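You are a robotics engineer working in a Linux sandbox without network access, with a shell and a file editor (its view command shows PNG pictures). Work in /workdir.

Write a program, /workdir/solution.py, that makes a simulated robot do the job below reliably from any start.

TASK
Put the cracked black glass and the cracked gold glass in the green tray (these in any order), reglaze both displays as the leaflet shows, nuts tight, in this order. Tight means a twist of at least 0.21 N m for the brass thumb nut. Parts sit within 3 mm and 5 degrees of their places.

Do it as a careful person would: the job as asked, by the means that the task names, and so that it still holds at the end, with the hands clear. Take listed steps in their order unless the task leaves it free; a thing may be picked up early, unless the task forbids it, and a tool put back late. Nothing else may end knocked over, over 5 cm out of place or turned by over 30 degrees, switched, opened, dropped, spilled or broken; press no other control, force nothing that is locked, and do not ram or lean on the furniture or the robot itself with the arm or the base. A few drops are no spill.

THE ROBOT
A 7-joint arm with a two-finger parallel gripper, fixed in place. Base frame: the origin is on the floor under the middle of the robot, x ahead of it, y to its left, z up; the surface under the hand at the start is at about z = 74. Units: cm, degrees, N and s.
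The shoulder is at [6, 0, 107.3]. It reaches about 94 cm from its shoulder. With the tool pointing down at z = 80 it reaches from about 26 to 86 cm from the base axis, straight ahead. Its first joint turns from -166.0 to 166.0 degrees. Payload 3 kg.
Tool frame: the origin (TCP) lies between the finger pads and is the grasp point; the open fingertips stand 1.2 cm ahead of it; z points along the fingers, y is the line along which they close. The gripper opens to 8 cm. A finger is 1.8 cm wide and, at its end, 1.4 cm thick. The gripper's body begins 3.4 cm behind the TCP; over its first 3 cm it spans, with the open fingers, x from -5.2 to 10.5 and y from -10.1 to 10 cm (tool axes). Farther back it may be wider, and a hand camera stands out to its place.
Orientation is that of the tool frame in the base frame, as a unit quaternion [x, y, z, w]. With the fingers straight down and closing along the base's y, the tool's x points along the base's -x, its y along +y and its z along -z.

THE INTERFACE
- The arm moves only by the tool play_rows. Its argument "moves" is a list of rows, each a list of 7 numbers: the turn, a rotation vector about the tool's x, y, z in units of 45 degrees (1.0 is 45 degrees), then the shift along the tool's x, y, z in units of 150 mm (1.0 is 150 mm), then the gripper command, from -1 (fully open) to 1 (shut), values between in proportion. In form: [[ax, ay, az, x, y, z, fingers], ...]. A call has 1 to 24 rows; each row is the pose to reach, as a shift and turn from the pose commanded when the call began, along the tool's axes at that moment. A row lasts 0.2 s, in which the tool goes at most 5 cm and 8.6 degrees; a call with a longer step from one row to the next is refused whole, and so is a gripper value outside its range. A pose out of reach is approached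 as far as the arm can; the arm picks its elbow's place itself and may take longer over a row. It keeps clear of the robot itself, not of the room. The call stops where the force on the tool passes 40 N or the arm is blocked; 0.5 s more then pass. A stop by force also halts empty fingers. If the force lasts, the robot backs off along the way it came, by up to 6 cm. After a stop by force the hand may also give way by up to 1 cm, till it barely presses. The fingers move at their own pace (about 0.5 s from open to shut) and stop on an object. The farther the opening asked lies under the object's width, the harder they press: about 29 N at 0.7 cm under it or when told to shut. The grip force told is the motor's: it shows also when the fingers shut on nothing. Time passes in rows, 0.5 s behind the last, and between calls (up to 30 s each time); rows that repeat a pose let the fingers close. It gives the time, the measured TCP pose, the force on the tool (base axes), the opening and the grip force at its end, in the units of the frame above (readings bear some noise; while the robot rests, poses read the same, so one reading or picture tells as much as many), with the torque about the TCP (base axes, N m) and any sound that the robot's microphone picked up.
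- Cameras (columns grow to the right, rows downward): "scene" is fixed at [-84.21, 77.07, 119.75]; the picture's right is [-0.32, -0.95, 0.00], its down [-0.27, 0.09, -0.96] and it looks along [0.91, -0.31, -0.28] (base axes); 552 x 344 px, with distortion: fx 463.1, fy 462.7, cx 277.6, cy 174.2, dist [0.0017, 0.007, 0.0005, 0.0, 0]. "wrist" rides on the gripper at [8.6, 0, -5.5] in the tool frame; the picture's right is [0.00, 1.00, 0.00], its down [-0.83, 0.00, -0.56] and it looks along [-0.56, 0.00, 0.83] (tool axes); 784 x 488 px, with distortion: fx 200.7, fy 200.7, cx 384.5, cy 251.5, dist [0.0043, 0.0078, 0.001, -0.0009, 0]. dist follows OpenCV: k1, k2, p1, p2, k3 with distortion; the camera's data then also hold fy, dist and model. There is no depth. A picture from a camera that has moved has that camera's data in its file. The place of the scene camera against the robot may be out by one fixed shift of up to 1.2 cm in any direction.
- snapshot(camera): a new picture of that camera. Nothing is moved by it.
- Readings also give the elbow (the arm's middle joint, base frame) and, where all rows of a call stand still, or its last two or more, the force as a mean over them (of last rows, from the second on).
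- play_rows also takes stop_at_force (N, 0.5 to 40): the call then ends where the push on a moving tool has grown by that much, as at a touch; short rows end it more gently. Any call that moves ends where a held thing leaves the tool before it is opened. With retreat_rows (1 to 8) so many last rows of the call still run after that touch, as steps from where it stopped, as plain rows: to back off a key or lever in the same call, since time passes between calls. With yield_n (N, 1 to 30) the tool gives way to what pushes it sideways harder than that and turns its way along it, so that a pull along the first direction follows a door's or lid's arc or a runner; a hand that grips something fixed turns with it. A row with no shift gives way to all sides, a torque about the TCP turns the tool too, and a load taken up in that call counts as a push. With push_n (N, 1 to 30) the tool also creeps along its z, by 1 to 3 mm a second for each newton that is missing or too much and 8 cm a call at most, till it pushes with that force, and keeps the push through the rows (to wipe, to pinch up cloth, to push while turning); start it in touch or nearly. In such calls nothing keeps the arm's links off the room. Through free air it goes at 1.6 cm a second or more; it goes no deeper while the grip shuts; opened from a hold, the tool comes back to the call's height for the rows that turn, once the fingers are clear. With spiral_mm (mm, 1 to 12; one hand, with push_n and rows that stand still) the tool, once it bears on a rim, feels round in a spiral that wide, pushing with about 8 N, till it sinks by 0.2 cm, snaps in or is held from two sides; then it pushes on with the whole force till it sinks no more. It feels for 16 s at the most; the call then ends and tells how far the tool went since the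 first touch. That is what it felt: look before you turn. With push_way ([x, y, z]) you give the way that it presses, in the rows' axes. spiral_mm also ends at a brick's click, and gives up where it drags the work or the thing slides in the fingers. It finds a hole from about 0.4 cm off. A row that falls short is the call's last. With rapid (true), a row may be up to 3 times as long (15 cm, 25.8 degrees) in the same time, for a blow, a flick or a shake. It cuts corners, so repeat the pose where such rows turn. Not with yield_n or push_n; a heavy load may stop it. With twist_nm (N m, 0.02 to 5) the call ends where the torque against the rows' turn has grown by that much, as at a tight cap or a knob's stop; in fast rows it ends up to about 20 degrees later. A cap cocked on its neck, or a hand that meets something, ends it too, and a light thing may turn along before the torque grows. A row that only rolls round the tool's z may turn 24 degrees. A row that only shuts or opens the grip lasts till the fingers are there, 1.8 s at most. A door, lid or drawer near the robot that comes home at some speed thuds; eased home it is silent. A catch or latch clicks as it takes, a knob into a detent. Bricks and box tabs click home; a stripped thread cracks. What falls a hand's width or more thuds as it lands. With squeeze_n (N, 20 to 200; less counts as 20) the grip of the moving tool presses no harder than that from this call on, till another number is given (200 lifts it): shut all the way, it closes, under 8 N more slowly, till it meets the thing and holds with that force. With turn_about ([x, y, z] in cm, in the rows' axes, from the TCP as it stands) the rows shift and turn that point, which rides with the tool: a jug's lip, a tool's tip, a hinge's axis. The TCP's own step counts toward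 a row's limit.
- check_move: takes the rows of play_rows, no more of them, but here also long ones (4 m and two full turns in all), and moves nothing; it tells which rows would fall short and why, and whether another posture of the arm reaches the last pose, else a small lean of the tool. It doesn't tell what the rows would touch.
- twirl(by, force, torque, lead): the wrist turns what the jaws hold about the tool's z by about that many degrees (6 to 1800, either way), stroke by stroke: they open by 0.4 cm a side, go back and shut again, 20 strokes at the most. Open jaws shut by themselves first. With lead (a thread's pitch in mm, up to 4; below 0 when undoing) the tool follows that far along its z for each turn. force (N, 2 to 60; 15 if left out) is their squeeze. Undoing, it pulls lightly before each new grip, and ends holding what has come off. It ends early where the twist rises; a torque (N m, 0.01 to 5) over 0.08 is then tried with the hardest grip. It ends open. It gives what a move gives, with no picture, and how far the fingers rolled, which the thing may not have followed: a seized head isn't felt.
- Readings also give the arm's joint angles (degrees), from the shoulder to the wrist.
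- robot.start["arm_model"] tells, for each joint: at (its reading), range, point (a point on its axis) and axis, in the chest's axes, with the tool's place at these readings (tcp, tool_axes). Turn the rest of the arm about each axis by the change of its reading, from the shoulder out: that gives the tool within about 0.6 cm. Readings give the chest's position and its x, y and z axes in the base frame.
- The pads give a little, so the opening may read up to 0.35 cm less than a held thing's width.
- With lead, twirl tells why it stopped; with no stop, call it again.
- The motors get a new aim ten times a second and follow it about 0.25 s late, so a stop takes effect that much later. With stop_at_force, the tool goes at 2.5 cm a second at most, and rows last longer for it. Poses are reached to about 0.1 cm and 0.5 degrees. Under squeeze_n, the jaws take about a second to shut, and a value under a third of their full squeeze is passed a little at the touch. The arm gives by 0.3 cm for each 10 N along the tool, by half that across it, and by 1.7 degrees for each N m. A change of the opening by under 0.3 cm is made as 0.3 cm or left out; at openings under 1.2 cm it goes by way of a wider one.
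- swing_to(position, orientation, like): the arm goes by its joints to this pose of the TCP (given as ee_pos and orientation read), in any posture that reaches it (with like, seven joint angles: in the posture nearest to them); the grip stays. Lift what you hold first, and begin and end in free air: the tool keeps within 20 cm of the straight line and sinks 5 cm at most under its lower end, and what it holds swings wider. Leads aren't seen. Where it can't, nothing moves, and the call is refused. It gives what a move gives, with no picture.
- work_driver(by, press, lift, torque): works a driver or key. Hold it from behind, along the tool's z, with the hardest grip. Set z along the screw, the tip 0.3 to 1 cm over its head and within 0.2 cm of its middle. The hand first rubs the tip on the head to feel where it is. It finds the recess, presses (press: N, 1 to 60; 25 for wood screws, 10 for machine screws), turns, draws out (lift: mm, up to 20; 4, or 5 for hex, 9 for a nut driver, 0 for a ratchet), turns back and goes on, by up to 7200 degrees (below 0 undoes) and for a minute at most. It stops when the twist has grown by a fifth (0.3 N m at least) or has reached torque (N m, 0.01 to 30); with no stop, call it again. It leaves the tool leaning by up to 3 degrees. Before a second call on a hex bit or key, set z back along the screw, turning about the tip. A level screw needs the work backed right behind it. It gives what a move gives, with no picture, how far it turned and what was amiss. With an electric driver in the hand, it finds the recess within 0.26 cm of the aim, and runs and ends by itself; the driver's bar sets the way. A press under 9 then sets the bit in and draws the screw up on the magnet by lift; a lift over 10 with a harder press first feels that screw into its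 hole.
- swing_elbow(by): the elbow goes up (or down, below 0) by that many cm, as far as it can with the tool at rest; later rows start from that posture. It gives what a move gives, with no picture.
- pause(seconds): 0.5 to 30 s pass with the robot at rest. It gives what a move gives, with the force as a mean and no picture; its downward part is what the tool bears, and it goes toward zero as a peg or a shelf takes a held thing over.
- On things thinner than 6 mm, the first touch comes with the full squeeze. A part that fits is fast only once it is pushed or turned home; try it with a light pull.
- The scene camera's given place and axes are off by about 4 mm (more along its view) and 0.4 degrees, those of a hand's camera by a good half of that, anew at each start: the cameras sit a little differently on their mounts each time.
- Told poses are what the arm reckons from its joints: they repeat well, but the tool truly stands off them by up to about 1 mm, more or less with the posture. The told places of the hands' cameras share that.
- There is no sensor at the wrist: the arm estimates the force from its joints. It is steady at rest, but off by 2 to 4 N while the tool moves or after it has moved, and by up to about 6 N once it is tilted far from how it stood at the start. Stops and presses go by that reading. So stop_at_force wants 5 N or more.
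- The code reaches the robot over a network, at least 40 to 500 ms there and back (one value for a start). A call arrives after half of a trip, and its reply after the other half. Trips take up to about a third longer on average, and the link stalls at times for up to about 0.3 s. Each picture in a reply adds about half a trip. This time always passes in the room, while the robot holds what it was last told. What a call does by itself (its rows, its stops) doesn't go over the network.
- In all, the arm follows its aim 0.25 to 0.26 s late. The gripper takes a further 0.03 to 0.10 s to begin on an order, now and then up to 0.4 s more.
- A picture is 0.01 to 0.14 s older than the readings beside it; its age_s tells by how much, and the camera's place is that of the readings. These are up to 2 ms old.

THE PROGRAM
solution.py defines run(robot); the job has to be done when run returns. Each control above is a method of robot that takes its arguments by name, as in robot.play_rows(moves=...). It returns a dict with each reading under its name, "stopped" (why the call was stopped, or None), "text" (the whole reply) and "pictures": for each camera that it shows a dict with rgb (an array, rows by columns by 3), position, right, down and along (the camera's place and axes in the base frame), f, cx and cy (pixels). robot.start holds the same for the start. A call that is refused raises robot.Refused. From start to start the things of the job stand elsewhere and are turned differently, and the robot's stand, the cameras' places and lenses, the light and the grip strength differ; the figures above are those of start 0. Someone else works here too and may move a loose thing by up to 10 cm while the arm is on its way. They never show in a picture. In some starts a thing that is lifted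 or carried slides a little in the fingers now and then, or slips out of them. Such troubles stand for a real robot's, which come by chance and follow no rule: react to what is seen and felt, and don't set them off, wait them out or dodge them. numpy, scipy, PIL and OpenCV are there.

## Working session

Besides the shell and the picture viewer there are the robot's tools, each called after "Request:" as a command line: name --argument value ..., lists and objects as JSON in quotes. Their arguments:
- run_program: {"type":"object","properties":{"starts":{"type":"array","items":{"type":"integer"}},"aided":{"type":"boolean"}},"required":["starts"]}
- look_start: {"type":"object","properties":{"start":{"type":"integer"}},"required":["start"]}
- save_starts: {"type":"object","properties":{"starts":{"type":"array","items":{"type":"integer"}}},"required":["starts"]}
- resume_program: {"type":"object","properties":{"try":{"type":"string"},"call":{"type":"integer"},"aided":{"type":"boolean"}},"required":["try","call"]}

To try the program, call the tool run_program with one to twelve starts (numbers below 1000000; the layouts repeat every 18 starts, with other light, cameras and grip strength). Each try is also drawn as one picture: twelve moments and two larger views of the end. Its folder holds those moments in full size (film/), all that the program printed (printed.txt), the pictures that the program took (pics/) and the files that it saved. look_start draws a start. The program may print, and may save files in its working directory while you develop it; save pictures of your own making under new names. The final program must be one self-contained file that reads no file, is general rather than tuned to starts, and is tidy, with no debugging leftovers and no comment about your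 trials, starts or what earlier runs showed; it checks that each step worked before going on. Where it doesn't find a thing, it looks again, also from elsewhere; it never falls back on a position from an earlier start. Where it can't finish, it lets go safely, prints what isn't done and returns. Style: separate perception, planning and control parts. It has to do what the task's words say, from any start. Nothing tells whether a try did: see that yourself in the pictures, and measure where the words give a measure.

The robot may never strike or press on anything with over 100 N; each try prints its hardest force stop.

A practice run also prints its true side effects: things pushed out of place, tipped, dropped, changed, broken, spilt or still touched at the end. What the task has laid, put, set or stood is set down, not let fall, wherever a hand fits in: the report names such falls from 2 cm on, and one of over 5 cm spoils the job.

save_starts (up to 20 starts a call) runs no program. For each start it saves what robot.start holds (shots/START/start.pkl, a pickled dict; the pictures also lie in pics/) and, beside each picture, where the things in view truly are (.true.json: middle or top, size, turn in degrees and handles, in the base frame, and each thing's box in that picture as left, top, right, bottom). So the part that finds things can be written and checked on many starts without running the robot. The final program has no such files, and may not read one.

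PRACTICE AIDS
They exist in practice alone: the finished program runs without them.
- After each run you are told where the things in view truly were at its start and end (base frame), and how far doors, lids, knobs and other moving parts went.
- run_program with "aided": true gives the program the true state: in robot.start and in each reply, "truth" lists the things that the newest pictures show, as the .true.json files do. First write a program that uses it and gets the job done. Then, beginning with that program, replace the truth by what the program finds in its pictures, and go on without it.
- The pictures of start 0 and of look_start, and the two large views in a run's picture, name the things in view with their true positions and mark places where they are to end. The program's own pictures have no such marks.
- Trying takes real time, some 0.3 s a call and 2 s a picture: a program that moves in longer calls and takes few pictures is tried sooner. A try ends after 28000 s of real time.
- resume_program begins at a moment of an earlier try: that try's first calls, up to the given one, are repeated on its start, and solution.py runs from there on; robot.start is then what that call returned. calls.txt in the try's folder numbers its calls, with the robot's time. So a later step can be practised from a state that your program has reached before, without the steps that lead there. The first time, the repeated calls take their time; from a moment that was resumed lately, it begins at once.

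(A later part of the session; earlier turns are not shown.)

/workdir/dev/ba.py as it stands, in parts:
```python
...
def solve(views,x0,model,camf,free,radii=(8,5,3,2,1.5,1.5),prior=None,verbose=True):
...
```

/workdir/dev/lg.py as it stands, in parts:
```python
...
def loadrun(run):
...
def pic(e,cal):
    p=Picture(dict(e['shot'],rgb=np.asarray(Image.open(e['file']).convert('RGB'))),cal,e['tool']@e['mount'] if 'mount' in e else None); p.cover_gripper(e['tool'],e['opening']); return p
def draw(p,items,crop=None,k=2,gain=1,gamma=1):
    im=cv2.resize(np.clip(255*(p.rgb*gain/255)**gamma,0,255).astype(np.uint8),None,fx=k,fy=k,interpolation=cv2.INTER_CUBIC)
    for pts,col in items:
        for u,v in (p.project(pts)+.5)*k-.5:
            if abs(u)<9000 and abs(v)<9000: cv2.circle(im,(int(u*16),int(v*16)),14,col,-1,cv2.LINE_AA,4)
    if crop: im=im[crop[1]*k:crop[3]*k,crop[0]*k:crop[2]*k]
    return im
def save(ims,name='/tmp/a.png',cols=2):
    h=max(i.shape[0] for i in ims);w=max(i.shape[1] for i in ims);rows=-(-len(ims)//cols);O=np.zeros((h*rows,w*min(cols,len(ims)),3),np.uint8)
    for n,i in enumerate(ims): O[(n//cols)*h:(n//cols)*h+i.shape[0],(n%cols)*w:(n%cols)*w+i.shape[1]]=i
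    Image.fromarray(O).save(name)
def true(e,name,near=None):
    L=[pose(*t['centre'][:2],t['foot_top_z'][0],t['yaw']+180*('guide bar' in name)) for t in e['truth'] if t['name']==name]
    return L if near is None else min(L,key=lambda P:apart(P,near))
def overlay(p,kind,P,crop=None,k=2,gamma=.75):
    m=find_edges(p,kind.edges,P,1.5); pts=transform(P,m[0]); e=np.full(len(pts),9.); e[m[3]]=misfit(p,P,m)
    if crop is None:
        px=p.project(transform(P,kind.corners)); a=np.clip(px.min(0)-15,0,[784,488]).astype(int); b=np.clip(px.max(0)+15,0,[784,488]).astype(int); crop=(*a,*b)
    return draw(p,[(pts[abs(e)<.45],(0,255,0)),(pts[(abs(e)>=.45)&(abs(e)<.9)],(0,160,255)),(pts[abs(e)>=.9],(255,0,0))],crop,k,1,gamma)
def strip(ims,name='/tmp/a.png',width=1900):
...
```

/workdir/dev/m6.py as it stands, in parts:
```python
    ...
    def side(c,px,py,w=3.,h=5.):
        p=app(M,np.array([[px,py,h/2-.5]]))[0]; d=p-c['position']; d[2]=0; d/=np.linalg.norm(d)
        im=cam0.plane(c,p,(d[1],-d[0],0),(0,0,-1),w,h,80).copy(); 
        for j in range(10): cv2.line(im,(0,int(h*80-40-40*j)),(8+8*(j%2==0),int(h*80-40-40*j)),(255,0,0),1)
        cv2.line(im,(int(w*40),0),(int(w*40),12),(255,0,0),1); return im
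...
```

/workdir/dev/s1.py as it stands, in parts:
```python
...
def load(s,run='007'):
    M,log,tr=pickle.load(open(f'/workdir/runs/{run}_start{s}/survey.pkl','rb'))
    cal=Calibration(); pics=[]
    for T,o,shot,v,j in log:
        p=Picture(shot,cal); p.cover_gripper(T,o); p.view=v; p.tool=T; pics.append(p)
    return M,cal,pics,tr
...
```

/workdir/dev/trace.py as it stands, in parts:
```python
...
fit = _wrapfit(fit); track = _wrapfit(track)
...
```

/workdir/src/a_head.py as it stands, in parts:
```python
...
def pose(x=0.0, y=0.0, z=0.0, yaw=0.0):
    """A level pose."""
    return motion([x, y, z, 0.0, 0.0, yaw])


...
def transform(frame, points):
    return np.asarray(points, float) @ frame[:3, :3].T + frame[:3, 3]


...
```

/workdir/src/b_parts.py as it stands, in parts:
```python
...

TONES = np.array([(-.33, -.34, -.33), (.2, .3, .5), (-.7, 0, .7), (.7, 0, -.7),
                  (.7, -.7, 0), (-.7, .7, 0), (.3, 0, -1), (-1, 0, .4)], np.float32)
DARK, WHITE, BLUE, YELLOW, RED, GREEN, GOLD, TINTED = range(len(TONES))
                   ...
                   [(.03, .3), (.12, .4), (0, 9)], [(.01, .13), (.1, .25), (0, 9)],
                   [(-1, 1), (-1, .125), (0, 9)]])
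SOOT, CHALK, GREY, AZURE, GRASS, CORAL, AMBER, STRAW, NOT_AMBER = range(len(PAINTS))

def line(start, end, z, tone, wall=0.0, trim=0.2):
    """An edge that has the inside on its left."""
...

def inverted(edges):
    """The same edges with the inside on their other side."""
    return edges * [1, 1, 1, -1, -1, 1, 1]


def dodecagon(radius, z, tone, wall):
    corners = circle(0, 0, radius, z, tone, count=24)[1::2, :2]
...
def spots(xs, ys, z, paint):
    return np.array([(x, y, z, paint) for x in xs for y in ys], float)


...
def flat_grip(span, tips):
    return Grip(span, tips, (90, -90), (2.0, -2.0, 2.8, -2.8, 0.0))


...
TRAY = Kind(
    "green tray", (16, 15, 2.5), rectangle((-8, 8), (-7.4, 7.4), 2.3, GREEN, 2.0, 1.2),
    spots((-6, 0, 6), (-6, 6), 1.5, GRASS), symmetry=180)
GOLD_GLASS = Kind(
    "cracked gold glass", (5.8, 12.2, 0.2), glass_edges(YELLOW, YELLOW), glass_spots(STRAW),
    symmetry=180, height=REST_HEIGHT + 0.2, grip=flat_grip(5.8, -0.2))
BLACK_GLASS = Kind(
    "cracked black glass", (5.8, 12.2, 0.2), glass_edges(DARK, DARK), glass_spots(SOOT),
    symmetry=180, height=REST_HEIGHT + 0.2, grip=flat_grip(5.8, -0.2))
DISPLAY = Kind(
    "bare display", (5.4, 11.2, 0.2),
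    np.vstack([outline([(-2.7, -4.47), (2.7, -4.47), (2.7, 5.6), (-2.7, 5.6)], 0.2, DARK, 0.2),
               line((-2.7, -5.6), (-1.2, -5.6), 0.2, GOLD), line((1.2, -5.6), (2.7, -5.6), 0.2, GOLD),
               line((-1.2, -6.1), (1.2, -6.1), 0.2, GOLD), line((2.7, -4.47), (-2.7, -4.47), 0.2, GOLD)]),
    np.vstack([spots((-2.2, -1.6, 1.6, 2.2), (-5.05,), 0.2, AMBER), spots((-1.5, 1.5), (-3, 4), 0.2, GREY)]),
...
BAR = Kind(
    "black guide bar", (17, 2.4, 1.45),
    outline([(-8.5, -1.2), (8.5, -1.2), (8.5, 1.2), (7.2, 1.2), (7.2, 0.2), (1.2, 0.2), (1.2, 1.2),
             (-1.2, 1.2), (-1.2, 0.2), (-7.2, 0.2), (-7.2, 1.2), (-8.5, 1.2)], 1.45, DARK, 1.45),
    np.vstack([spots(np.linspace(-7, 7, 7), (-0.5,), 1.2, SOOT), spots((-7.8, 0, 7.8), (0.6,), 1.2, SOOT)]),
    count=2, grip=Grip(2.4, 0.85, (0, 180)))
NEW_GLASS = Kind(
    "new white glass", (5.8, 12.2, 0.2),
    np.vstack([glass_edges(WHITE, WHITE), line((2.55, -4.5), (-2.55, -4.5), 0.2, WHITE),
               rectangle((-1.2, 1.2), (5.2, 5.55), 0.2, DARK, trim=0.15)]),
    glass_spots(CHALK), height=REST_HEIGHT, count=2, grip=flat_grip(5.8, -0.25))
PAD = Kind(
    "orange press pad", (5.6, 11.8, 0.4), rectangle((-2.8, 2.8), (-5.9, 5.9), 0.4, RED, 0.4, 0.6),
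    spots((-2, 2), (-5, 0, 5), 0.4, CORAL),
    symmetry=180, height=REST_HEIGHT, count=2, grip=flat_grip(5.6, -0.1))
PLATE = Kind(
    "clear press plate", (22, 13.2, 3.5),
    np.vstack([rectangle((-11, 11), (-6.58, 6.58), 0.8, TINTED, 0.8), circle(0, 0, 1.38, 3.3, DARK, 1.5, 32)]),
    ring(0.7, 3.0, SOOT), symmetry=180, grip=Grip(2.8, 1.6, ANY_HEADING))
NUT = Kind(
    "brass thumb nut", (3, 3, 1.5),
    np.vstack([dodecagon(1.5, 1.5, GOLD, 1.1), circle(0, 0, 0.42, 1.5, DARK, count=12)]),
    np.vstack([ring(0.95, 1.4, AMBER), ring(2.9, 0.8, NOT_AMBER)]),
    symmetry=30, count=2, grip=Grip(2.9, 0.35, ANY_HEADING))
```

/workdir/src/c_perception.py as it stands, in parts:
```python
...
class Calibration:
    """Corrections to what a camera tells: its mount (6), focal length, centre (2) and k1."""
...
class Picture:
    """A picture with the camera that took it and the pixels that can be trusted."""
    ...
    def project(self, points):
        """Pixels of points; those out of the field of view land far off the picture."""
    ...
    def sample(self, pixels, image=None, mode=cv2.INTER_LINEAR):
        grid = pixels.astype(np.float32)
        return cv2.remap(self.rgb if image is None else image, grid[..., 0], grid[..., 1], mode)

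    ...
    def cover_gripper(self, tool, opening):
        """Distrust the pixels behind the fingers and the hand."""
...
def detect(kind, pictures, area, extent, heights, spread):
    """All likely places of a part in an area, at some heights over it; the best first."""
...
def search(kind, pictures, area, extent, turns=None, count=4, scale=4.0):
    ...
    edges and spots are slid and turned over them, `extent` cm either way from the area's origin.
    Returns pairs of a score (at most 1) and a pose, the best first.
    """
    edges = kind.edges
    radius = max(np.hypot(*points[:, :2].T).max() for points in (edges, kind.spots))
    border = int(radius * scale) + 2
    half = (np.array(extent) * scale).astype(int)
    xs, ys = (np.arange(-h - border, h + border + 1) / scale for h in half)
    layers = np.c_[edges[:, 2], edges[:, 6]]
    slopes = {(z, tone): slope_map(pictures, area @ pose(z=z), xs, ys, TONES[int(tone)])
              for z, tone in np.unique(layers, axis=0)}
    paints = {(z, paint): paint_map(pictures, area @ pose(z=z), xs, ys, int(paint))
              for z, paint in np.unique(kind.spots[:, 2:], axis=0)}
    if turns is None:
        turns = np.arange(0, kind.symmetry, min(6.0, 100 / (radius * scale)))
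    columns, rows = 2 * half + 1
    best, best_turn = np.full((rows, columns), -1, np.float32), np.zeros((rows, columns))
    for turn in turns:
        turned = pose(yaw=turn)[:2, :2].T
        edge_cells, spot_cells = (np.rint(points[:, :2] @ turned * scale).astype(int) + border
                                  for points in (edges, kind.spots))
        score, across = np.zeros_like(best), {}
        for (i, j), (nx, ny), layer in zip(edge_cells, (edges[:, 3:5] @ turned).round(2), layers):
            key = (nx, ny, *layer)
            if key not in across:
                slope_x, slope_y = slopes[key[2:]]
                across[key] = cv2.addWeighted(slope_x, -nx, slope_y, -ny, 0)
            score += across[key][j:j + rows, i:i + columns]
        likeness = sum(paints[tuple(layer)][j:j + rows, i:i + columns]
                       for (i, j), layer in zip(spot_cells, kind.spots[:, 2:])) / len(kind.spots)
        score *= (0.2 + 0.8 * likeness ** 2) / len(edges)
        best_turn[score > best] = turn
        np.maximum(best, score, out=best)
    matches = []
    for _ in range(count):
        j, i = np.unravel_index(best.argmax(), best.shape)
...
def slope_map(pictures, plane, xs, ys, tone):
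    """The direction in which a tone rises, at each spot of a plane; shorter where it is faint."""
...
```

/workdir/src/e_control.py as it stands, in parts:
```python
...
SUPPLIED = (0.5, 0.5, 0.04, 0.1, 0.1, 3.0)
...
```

View /tmp/a.png

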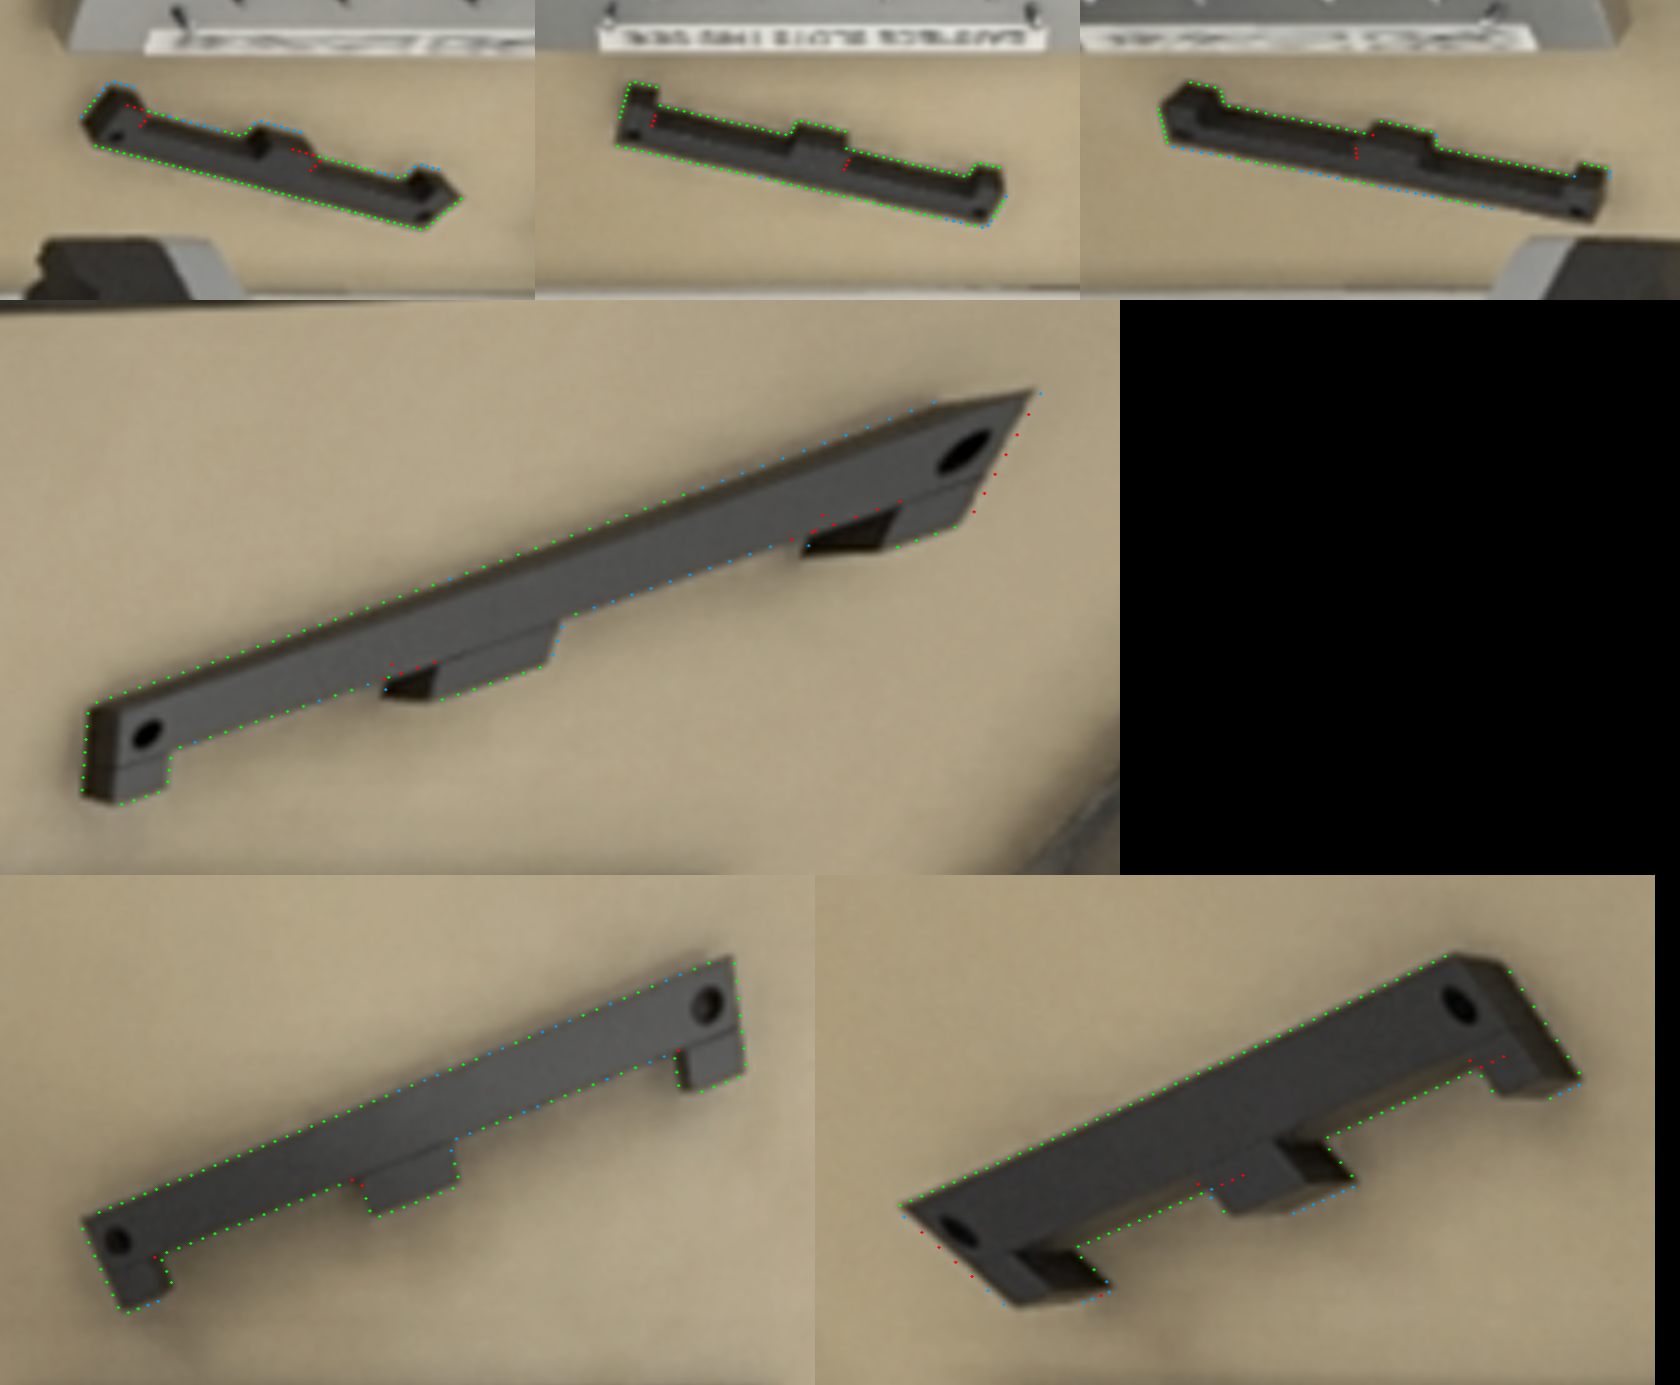

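```bash
cd /workdir && cat > /tmp/t.py <<'EOF'
exec(open('dev/lg.py').read())
M,cal,E=loadrun('015')
ims=[]
for i,k in ((23,BLACK_GLASS),(24,BLACK_GLASS),(25,BLACK_GLASS),(30,DISPLAY),(37,DISPLAY),(46,BAR)):
    e=E[i]; p=pic(e,cal); ims.append(overlay(p,k,e['fits'][-1][2],k=2))
strip(ims)
EOF
python3 /tmp/t.py
```

```text
(no output)
```

View /tmp/a.png

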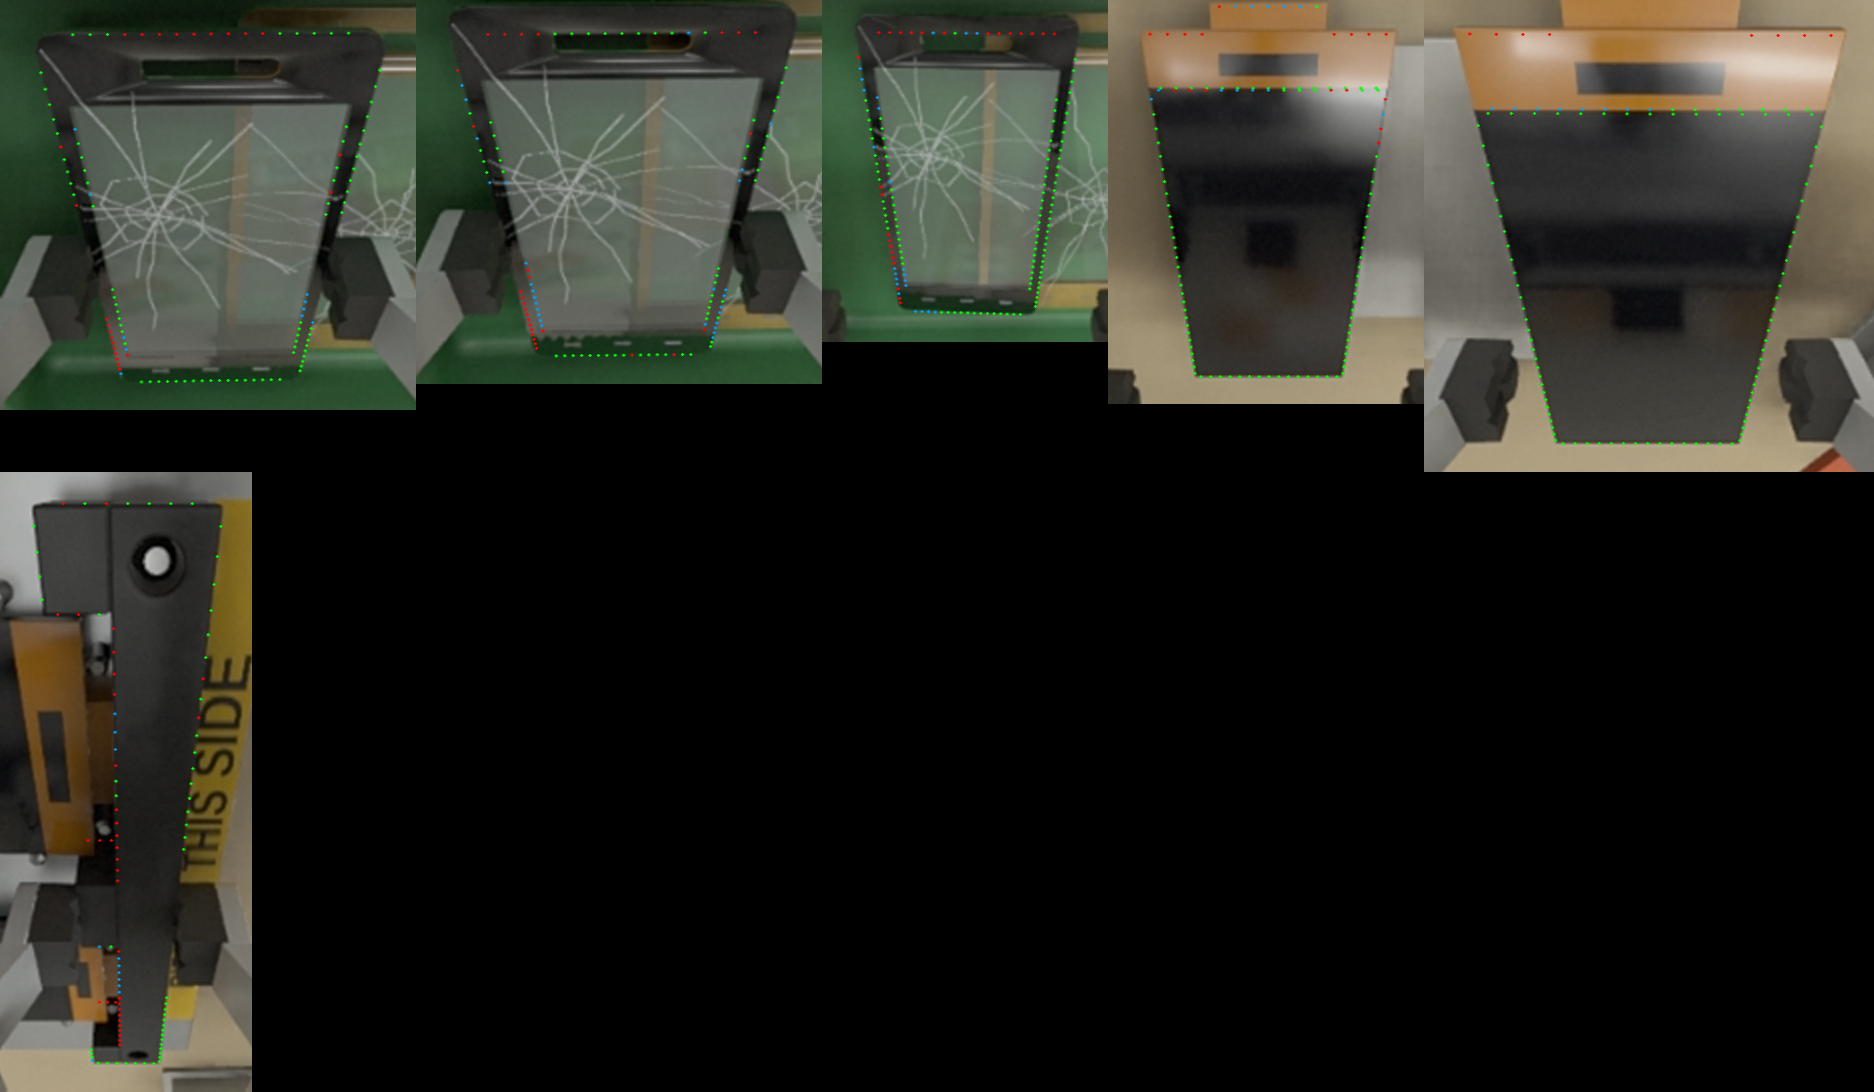

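```bash
cd /workdir && cat > /tmp/t.py <<'EOF'
exec(open('dev/lg.py').read())
M,cal,E=loadrun('015')
# brightness profile along the glass's axis
for i,k in ((16,GOLD_GLASS),(17,GOLD_GLASS),(22,BLACK_GLASS),(20,BLACK_GLASS),(14,GOLD_GLASS)):
    e=E[i]; p=pic(e,cal); P=e['fits'][-1][2]
    ys=np.arange(-6.6,6.61,.02)
    pr=np.mean([p.sample(p.project(transform(P,np.c_[np.full(len(ys),x),ys,np.full(len(ys),.2)]))[None])[0] for x in (-2,-1.7,1.7,2)],0)
    g=np.abs(gaussian_filter1d(pr,3,axis=0,order=1)).sum(1)
    pk=[(round(ys[j],2),round(g[j],1)) for j in range(1,len(g)-1) if g[j]>g[j-1] and g[j]>g[j+1] and g[j]>1.5]
    print(i,k.name,[(float(a),float(b)) for a,b in pk])
EOF
python3 /tmp/t.py; cat dev/s2.py | head -40; cat dev/s1.py | head -30
```

```text
16 cracked gold glass [(-6.14, 4.199999809265137), (-4.56, 6.0), (-4.08, 13.600000381469727), (-0.86, 8.199999809265137), (-0.48, 3.9000000953674316), (-0.2, 3.0), (0.06, 1.899999976158142), (0.3, 2.0), (1.1, 2.200000047683716), (1.32, 2.0999999046325684), (1.88, 2.0), (2.12, 1.899999976158142), (2.48, 2.299999952316284), (2.66, 3.0999999046325684), (2.82, 2.0999999046325684), (2.98, 2.700000047683716), (3.22, 2.0), (3.66, 2.0999999046325684), (4.7, 6.5), (4.8, 9.0), (4.96, 7.400000095367432), (6.04, 3.9000000953674316), (6.18, 10.300000190734863)]
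17 cracked gold glass [(-6.1, 11.199999809265137), (-4.86, 1.600000023841858), (-4.5, 6.5), (-4.02, 1.7999999523162842), (-2.88, 2.0), (-2.62, 1.7000000476837158), (-2.2, 2.0), (-1.24, 1.600000023841858), (-0.96, 2.0999999046325684), (-0.76, 3.0), (-0.54, 2.700000047683716), (-0.26, 2.0999999046325684), (0.14, 2.799999952316284), (0.34, 2.0), (1.02, 2.700000047683716), (1.94, 2.5), (2.14, 2.200000047683716), (2.54, 2.5999999046325684), (2.7, 2.299999952316284), (2.88, 3.200000047683716), (3.04, 2.200000047683716), (3.28, 2.200000047683716), (3.76, 1.7999999523162842), (4.76, 5.699999809265137), (4.84, 7.199999809265137), (5.0, 7.199999809265137), (6.18, 18.399999618530273), (6.5, 1.7000000476837158)]
22 cracked black glass [(-6.12, 22.0), (-5.46, 4.0), (-5.26, 3.0999999046325684), (-4.42, 3.9000000953674316), (-4.1, 15.600000381469727), (-1.68, 2.700000047683716), (-1.5, 3.4000000953674316), (-0.96, 7.300000190734863), (-0.7, 2.299999952316284), (-0.44, 6.900000095367432), (-0.16, 1.5), (0.08, 3.5), (0.72, 2.299999952316284), (1.28, 1.899999976158142), (1.5, 3.700000047683716), (1.66, 2.0999999046325684), (1.78, 2.700000047683716), (1.98, 3.799999952316284), (2.26, 7.900000095367432), (2.4, 4.099999904632568), (2.56, 2.799999952316284), (2.8, 3.0), (2.96, 3.799999952316284), (3.48, 3.0), (3.66, 3.0999999046325684), (4.1, 3.5999999046325684), (4.34, 3.4000000953674316), (4.7, 20.299999237060547), (4.82, 8.699999809265137), (4.94, 12.199999809265137), (6.16, 13.5)]
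20 cracked black glass [(-6.1, 10.699999809265137), (-5.48, 4.300000190734863), (-5.26, 4.0), (-4.24, 3.5), (-0.0, 12.600000381469727), (0.92, 13.699999809265137), (1.66, 2.5), (1.9, 1.899999976158142), (2.02, 2.4000000953674316), (2.26, 5.0), (2.44, 2.0999999046325684), (2.6, 3.4000000953674316), (2.82, 2.5999999046325684), (3.0, 3.700000047683716), (3.5, 2.200000047683716), (3.72, 2.799999952316284), (4.1, 12.0), (4.34, 1.7000000476837158), (4.68, 8.199999809265137), (4.82, 17.700000762939453), (4.96, 24.799999237060547), (5.72, 2.4000000953674316), (6.16, 18.0), (6.48, 5.699999809265137)]
14 cracked gold glass [(-6.16, 2.4000000953674316), (-4.54, 10.800000190734863), (-4.22, 2.9000000953674316), (-2.9, 2.9000000953674316), (-2.64, 2.5999999046325684), (-2.24, 2.200000047683716), (-1.94, 1.7000000476837158), (-1.3, 2.5999999046325684), (-1.0, 3.299999952316284), (-0.8, 3.4000000953674316), (-0.56, 2.799999952316284), (-0.26, 6.800000190734863), (0.28, 3.200000047683716), (0.78, 10.600000381469727), (1.88, 1.7999999523162842), (2.08, 2.299999952316284), (2.48, 1.899999976158142), (2.66, 2.9000000953674316), (2.82, 2.299999952316284), (3.0, 2.700000047683716), (3.16, 2.0999999046325684), (3.5, 2.4000000953674316), (4.08, 10.100000381469727), (4.5, 3.799999952316284), (4.74, 19.299999237060547), (4.94, 14.800000190734863), (5.7, 1.899999976158142), (5.9, 1.7000000476837158), (6.14, 11.5), (6.42, 6.400000095367432)]
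exec(open('/workdir/dev/s1.py').read().split("if __name__")[0])
cals=pickle.load(open('/workdir/dev/cals.pkl','rb'))
for s in (9,18,19,20,21,22):
    M,cal,pics,tr=load(s); M,cal.values=cals[s]; sv=pics[-3:]
    print('start',s)
    for k in (TRAY,GOLD_GLASS,BLACK_GLASS,NEW_GLASS,PAD,BAR,PLATE,NUT):
        t=time.time(); fs=detect(k,sv,M@pose(z=-2),(52,32),[k.height],[.5,.5,.05,.1,.1,3]); t=time.time()-t
        T=[np.array(x['centre']) for x in tr if x['name']==k.name]
        o=[]
        for f in fs[:k.count+1]:
            d=min([np.hypot(*(c[:2]-f.pose[:2,3])) for c in T] or [0])
            o.append(f"{'*' if d<1 else ' '}{f.merit:.2f}={f.support:.2f}/{f.likeness:.1f}/{f.visible:.1f}")
        print(f' {k.name[-11:]:11s} {t:.1f}s',' |'.join(o))
    print(' leaflet',[(round(sc,2),np.linalg.solve(M,P)[:2,3].round(1),round(yaw_of(np.linalg.solve(M,P)))) for sc,P in search(LEAFLET,sv,M@pose(-15,25,-2),(60,12),turns=np.arange(-20,21,1.5),count=4,scale=2)])
import pickle,time,json,sys
exec(''.join(open(f'/workdir/src/{n}.py').read() for n in ('a_head','b_parts','c_perception')))
np.set_printoptions(precision=2,suppress=True,linewidth=150)
def load(s,run='007'):
    M,log,tr=pickle.load(open(f'/workdir/runs/{run}_start{s}/survey.pkl','rb'))
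    cal=Calibration(); pics=[]
    for T,o,shot,v,j in log:
        p=Picture(shot,cal); p.cover_gripper(T,o); p.view=v; p.tool=T; pics.append(p)
    return M,cal,pics,tr
if __name__=='__main__':
  out={}
  for s in (9,18,19,20,21,22):
    M,cal,pics,tr=load(s); t=time.time()
    cp=[p for p in pics if p.view[2]<20]
    S=calibrate(cal,cp,M)
    m=[t for t in tr if 'mould' in t['name']]
    print(s,S.pose[:3,3],round(yaw_of(S.pose),2),round(S.support,2),round(S.visible,2),cal.values,f'{time.time()-t:.1f}s',m and m[0]['centre'])
    out[s]=(S.pose,cal.values.copy())
    for p in pics:
        f=fit(MOULD.edges,S.pose,[p],[1,1,1e-3,1e-3,1e-3,3]); print('   ',p.view,step_between(S.pose,f.pose)[[0,1,5]]*[10,10,1],round(f.support,2),round(f.visible,2)) if s in(9,20) else 0
  pickle.dump(out,open('/workdir/dev/cals.pkl','wb'))
```

```bash
cd /workdir && python3 - <<'EOF'
import re
def sub(f,a,b,n=1):
    s=open(f).read(); assert s.count(a)>=1,(f,a); open(f,'w').write(s.replace(a,b) if n==0 else s.replace(a,b,n))
B='src/b_parts.py';C='src/c_perception.py';D='src/d_planning.py'
sub(B,"[(-.33, -.34, -.33), (.2","[(-.22, -.65, -.13), (.2")
sub(B,"[(-1, 1), (-1, .125), (0, 9)]])","[(-1, 1), (-1, .125), (0, 9)],\n                   [(-1, 1), (-1, 1), (.55, 9)]])")
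sub(B,"STRAW, NOT_AMBER = range","STRAW, NOT_AMBER, NOT_SOOT = range")
sub(B,'''def inverted(edges):
    """The same edges with the inside on their other side."""
    return edges * [1, 1, 1, -1, -1, 1, 1]


''','')
sub(B,'''line((-2.7, -5.6), (-1.2, -5.6), 0.2, GOLD), line((1.2, -5.6), (2.7, -5.6), 0.2, GOLD),
               line((-1.2, -6.1), (1.2, -6.1), 0.2, GOLD), line((2.7, -4.47), (-2.7, -4.47), 0.2, GOLD)]),''','''line((-2.7, -5.6), (-1.2, -5.6), 0.2, GOLD, 0.2), line((1.2, -5.6), (2.7, -5.6), 0.2, GOLD, 0.2),
               line((2.7, -4.47), (-2.7, -4.47), 0.2, GOLD)]),''')
sub(B,'''np.vstack([spots(np.linspace(-7, 7, 7), (-0.5,), 1.2, SOOT), spots((-7.8, 0, 7.8), (0.6,), 1.2, SOOT)]),''',
'''np.vstack([spots(np.linspace(-7, 7, 5), (-0.5,), 1.0, SOOT), spots((-7.8, 0, 7.8), (0.6,), 1.0, SOOT),
               spots((-4.2, 4.2), (-2.8, 2.2), 0.7, NOT_SOOT), spots((-10.2, 10.2), (0,), 0.7, NOT_SOOT)]),''')
sub(B,"grip=flat_grip(5.6, -0.1))","grip=flat_grip(5.6, 0.0))")
sub(C,'''    layers = np.c_[edges[:, 2], edges[:, 6]]
    slopes = {(z, tone): slope_map(pictures, area @ pose(z=z), xs, ys, TONES[int(tone)])
              for z, tone in np.unique(layers, axis=0)}
''','''    layers = edges[:, [2, 5, 6]]
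    slopes = {(z, wall, tone): [slope_map(pictures, area @ pose(z=level), xs, ys, TONES[int(tone)])
                                for level in ((z, z - wall) if wall > 0.5 else (z,))]
              for z, wall, tone in np.unique(layers, axis=0)}
''')
sub(C,'''                slope_x, slope_y = slopes[key[2:]]
                across[key] = cv2.addWeighted(slope_x, -nx, slope_y, -ny, 0)
''','''                across[key] = np.max([cv2.addWeighted(x, -nx, y, -ny, 0) for x, y in slopes[key[2:]]], axis=0)
''')
EOF
cat > dev/s2.py <<'EOF'
exec(open('/workdir/dev/lg.py').read())
def old(s):
    M,log,tr=pickle.load(open(f'/workdir/runs/007_start{s}/survey.pkl','rb')); cal=Calibration(); pics=[]
    for T,o,shot,v,j in log: p=Picture(shot,cal); p.cover_gripper(T,o); pics.append(p)
    M,cal.values=pickle.load(open('/workdir/dev/cals.pkl','rb'))[s]
    return M,pics[-3:],tr
def new(r):
    M,cal,E=loadrun(r); S=[e for e in E if 'take_stock' in e['label']]
    return M,[pic(e,cal) for e in S],sum((e['truth'] for e in S),[])
for a in sys.argv[1:]:
    M,sv,tr=old(int(a)) if len(a)<3 else new(a); o=[]; t=time.time()
    for k in (TRAY,GOLD_GLASS,BLACK_GLASS,NEW_GLASS,PAD,BAR,PLATE,NUT):
        fs=detect(k,sv,M@pose(z=-2),(54,33),[k.height],SUPPLIED)
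        T=[np.array(x['centre']) for x in tr if x['name']==k.name]
        o.append(k.name.split()[-2][:3]+' '+' '.join(('*' if min([np.hypot(*(c[:2]-f.pose[:2,3])) for c in T] or [0])<1 else '')+f'{f.merit*100:.0f}' for f in fs[:k.count+1]))
    print(a,f'{time.time()-t:.0f}s',' | '.join(o))
EOF
python3 dev/s2.py 9 18 19 20 21 22 015
```

```text
9 6s gre *97 | gol *85 | bla *90 36 | whi *100 *99 28 | pre *100 *97 | gui *91 29 19 | pre *88 40 | thu *94 26 23
18 6s gre *98 | gol *95 | bla *77 33 | whi *99 *99 26 | pre *98 *92 0 | gui *91 23 19 | pre *89 44 | thu *97 *90 30
19 6s gre *76 | gol *93 | bla *72 52 | whi *99 *98 25 | pre *100 *97 | gui *88 34 22 | pre *89 44 | thu *86 23 22
20 6s gre *89 | gol *93 | bla *80 32 | whi *100 *99 43 | pre *96 *88 | gui *92 45 44 | pre *82 38 | thu *89 *84 21
21 7s gre *85 | gol *94 | bla 40 40 | whi *99 *99 28 | pre *94 *83 | gui *80 32 29 | pre *69 44 | thu 30 24 23
22 7s gre *93 | gol *78 | bla *61 41 | whi *100 *97 | pre *100 *96 7 | gui *91 17 | pre *92 38 | thu 25 23 19
015 7s gre *97 | gol *74 | bla *83 37 | whi *99 *99 44 | pre *94 *92 | gui *87 *84 | pre *90 33 | thu *87 *83 31
```

```bash
cd /workdir && cat > /tmp/t.py <<'EOF'
import sys; sys.argv=['x']
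exec(open('dev/s2.py').read())
ims=[]
for a in (9,19,21,22):
    M,sv,tr=old(a); e=dict(truth=tr)
    for k in (BAR,NUT,BLACK_GLASS):
        for T in true(e,k.name):
            s=fit(k,T,sv,SUPPLIED); print(a,k.name,np.linalg.solve(M,T)[:2,3],f'{s.support:.2f} {s.likeness:.2f} {s.visible:.2f}')
    if a in (21,22): ims+= [draw(p,[],k=1) for p in sv]
save(ims,cols=3)
EOF
python3 /tmp/t.py
```

```text
9 black guide bar [-0.77 15.65] 0.91 1.00 1.00
9 black guide bar [ -0.97 -17.25] 0.00 1.00 0.00
9 brass thumb nut [ 38.83 -10.35] 0.95 1.00 1.00
9 brass thumb nut [ 25.42 -19.35] 0.00 0.00 0.00
9 cracked black glass [-28.17 -11.54] 0.96 0.88 0.72
19 black guide bar [ 2.08 16.5 ] 0.88 1.00 1.00
19 black guide bar [ -1.95 -17.23] 0.00 1.00 0.00
19 brass thumb nut [ 35.1  -18.36] 0.00 0.00 0.00
19 brass thumb nut [ 37.37 -11.85] 0.89 1.00 1.00
19 cracked black glass [-31.22 -10.15] 0.78 0.84 0.84
21 black guide bar [ 0.32 16.1 ] 0.78 1.00 1.00
21 black guide bar [ -0.15 -15.3 ] 0.80 1.00 0.41
21 brass thumb nut [ 33.85 -18.47] 0.00 0.00 0.00
21 brass thumb nut [ 23.75 -18.98] 0.00 0.00 0.00
21 cracked black glass [-30.35 -12.62] 0.85 0.88 0.64
22 black guide bar [-2.93 13.72] 0.83 1.00 1.00
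22 black guide bar [ -4.47 -15.13] 0.81 1.00 0.38
22 brass thumb nut [ 21.98 -18.93] 0.00 0.00 0.00
22 brass thumb nut [ 39.73 -16.87] 0.00 1.00 0.00
22 cracked black glass [-29.5   -8.93] 0.68 0.80 0.88
```

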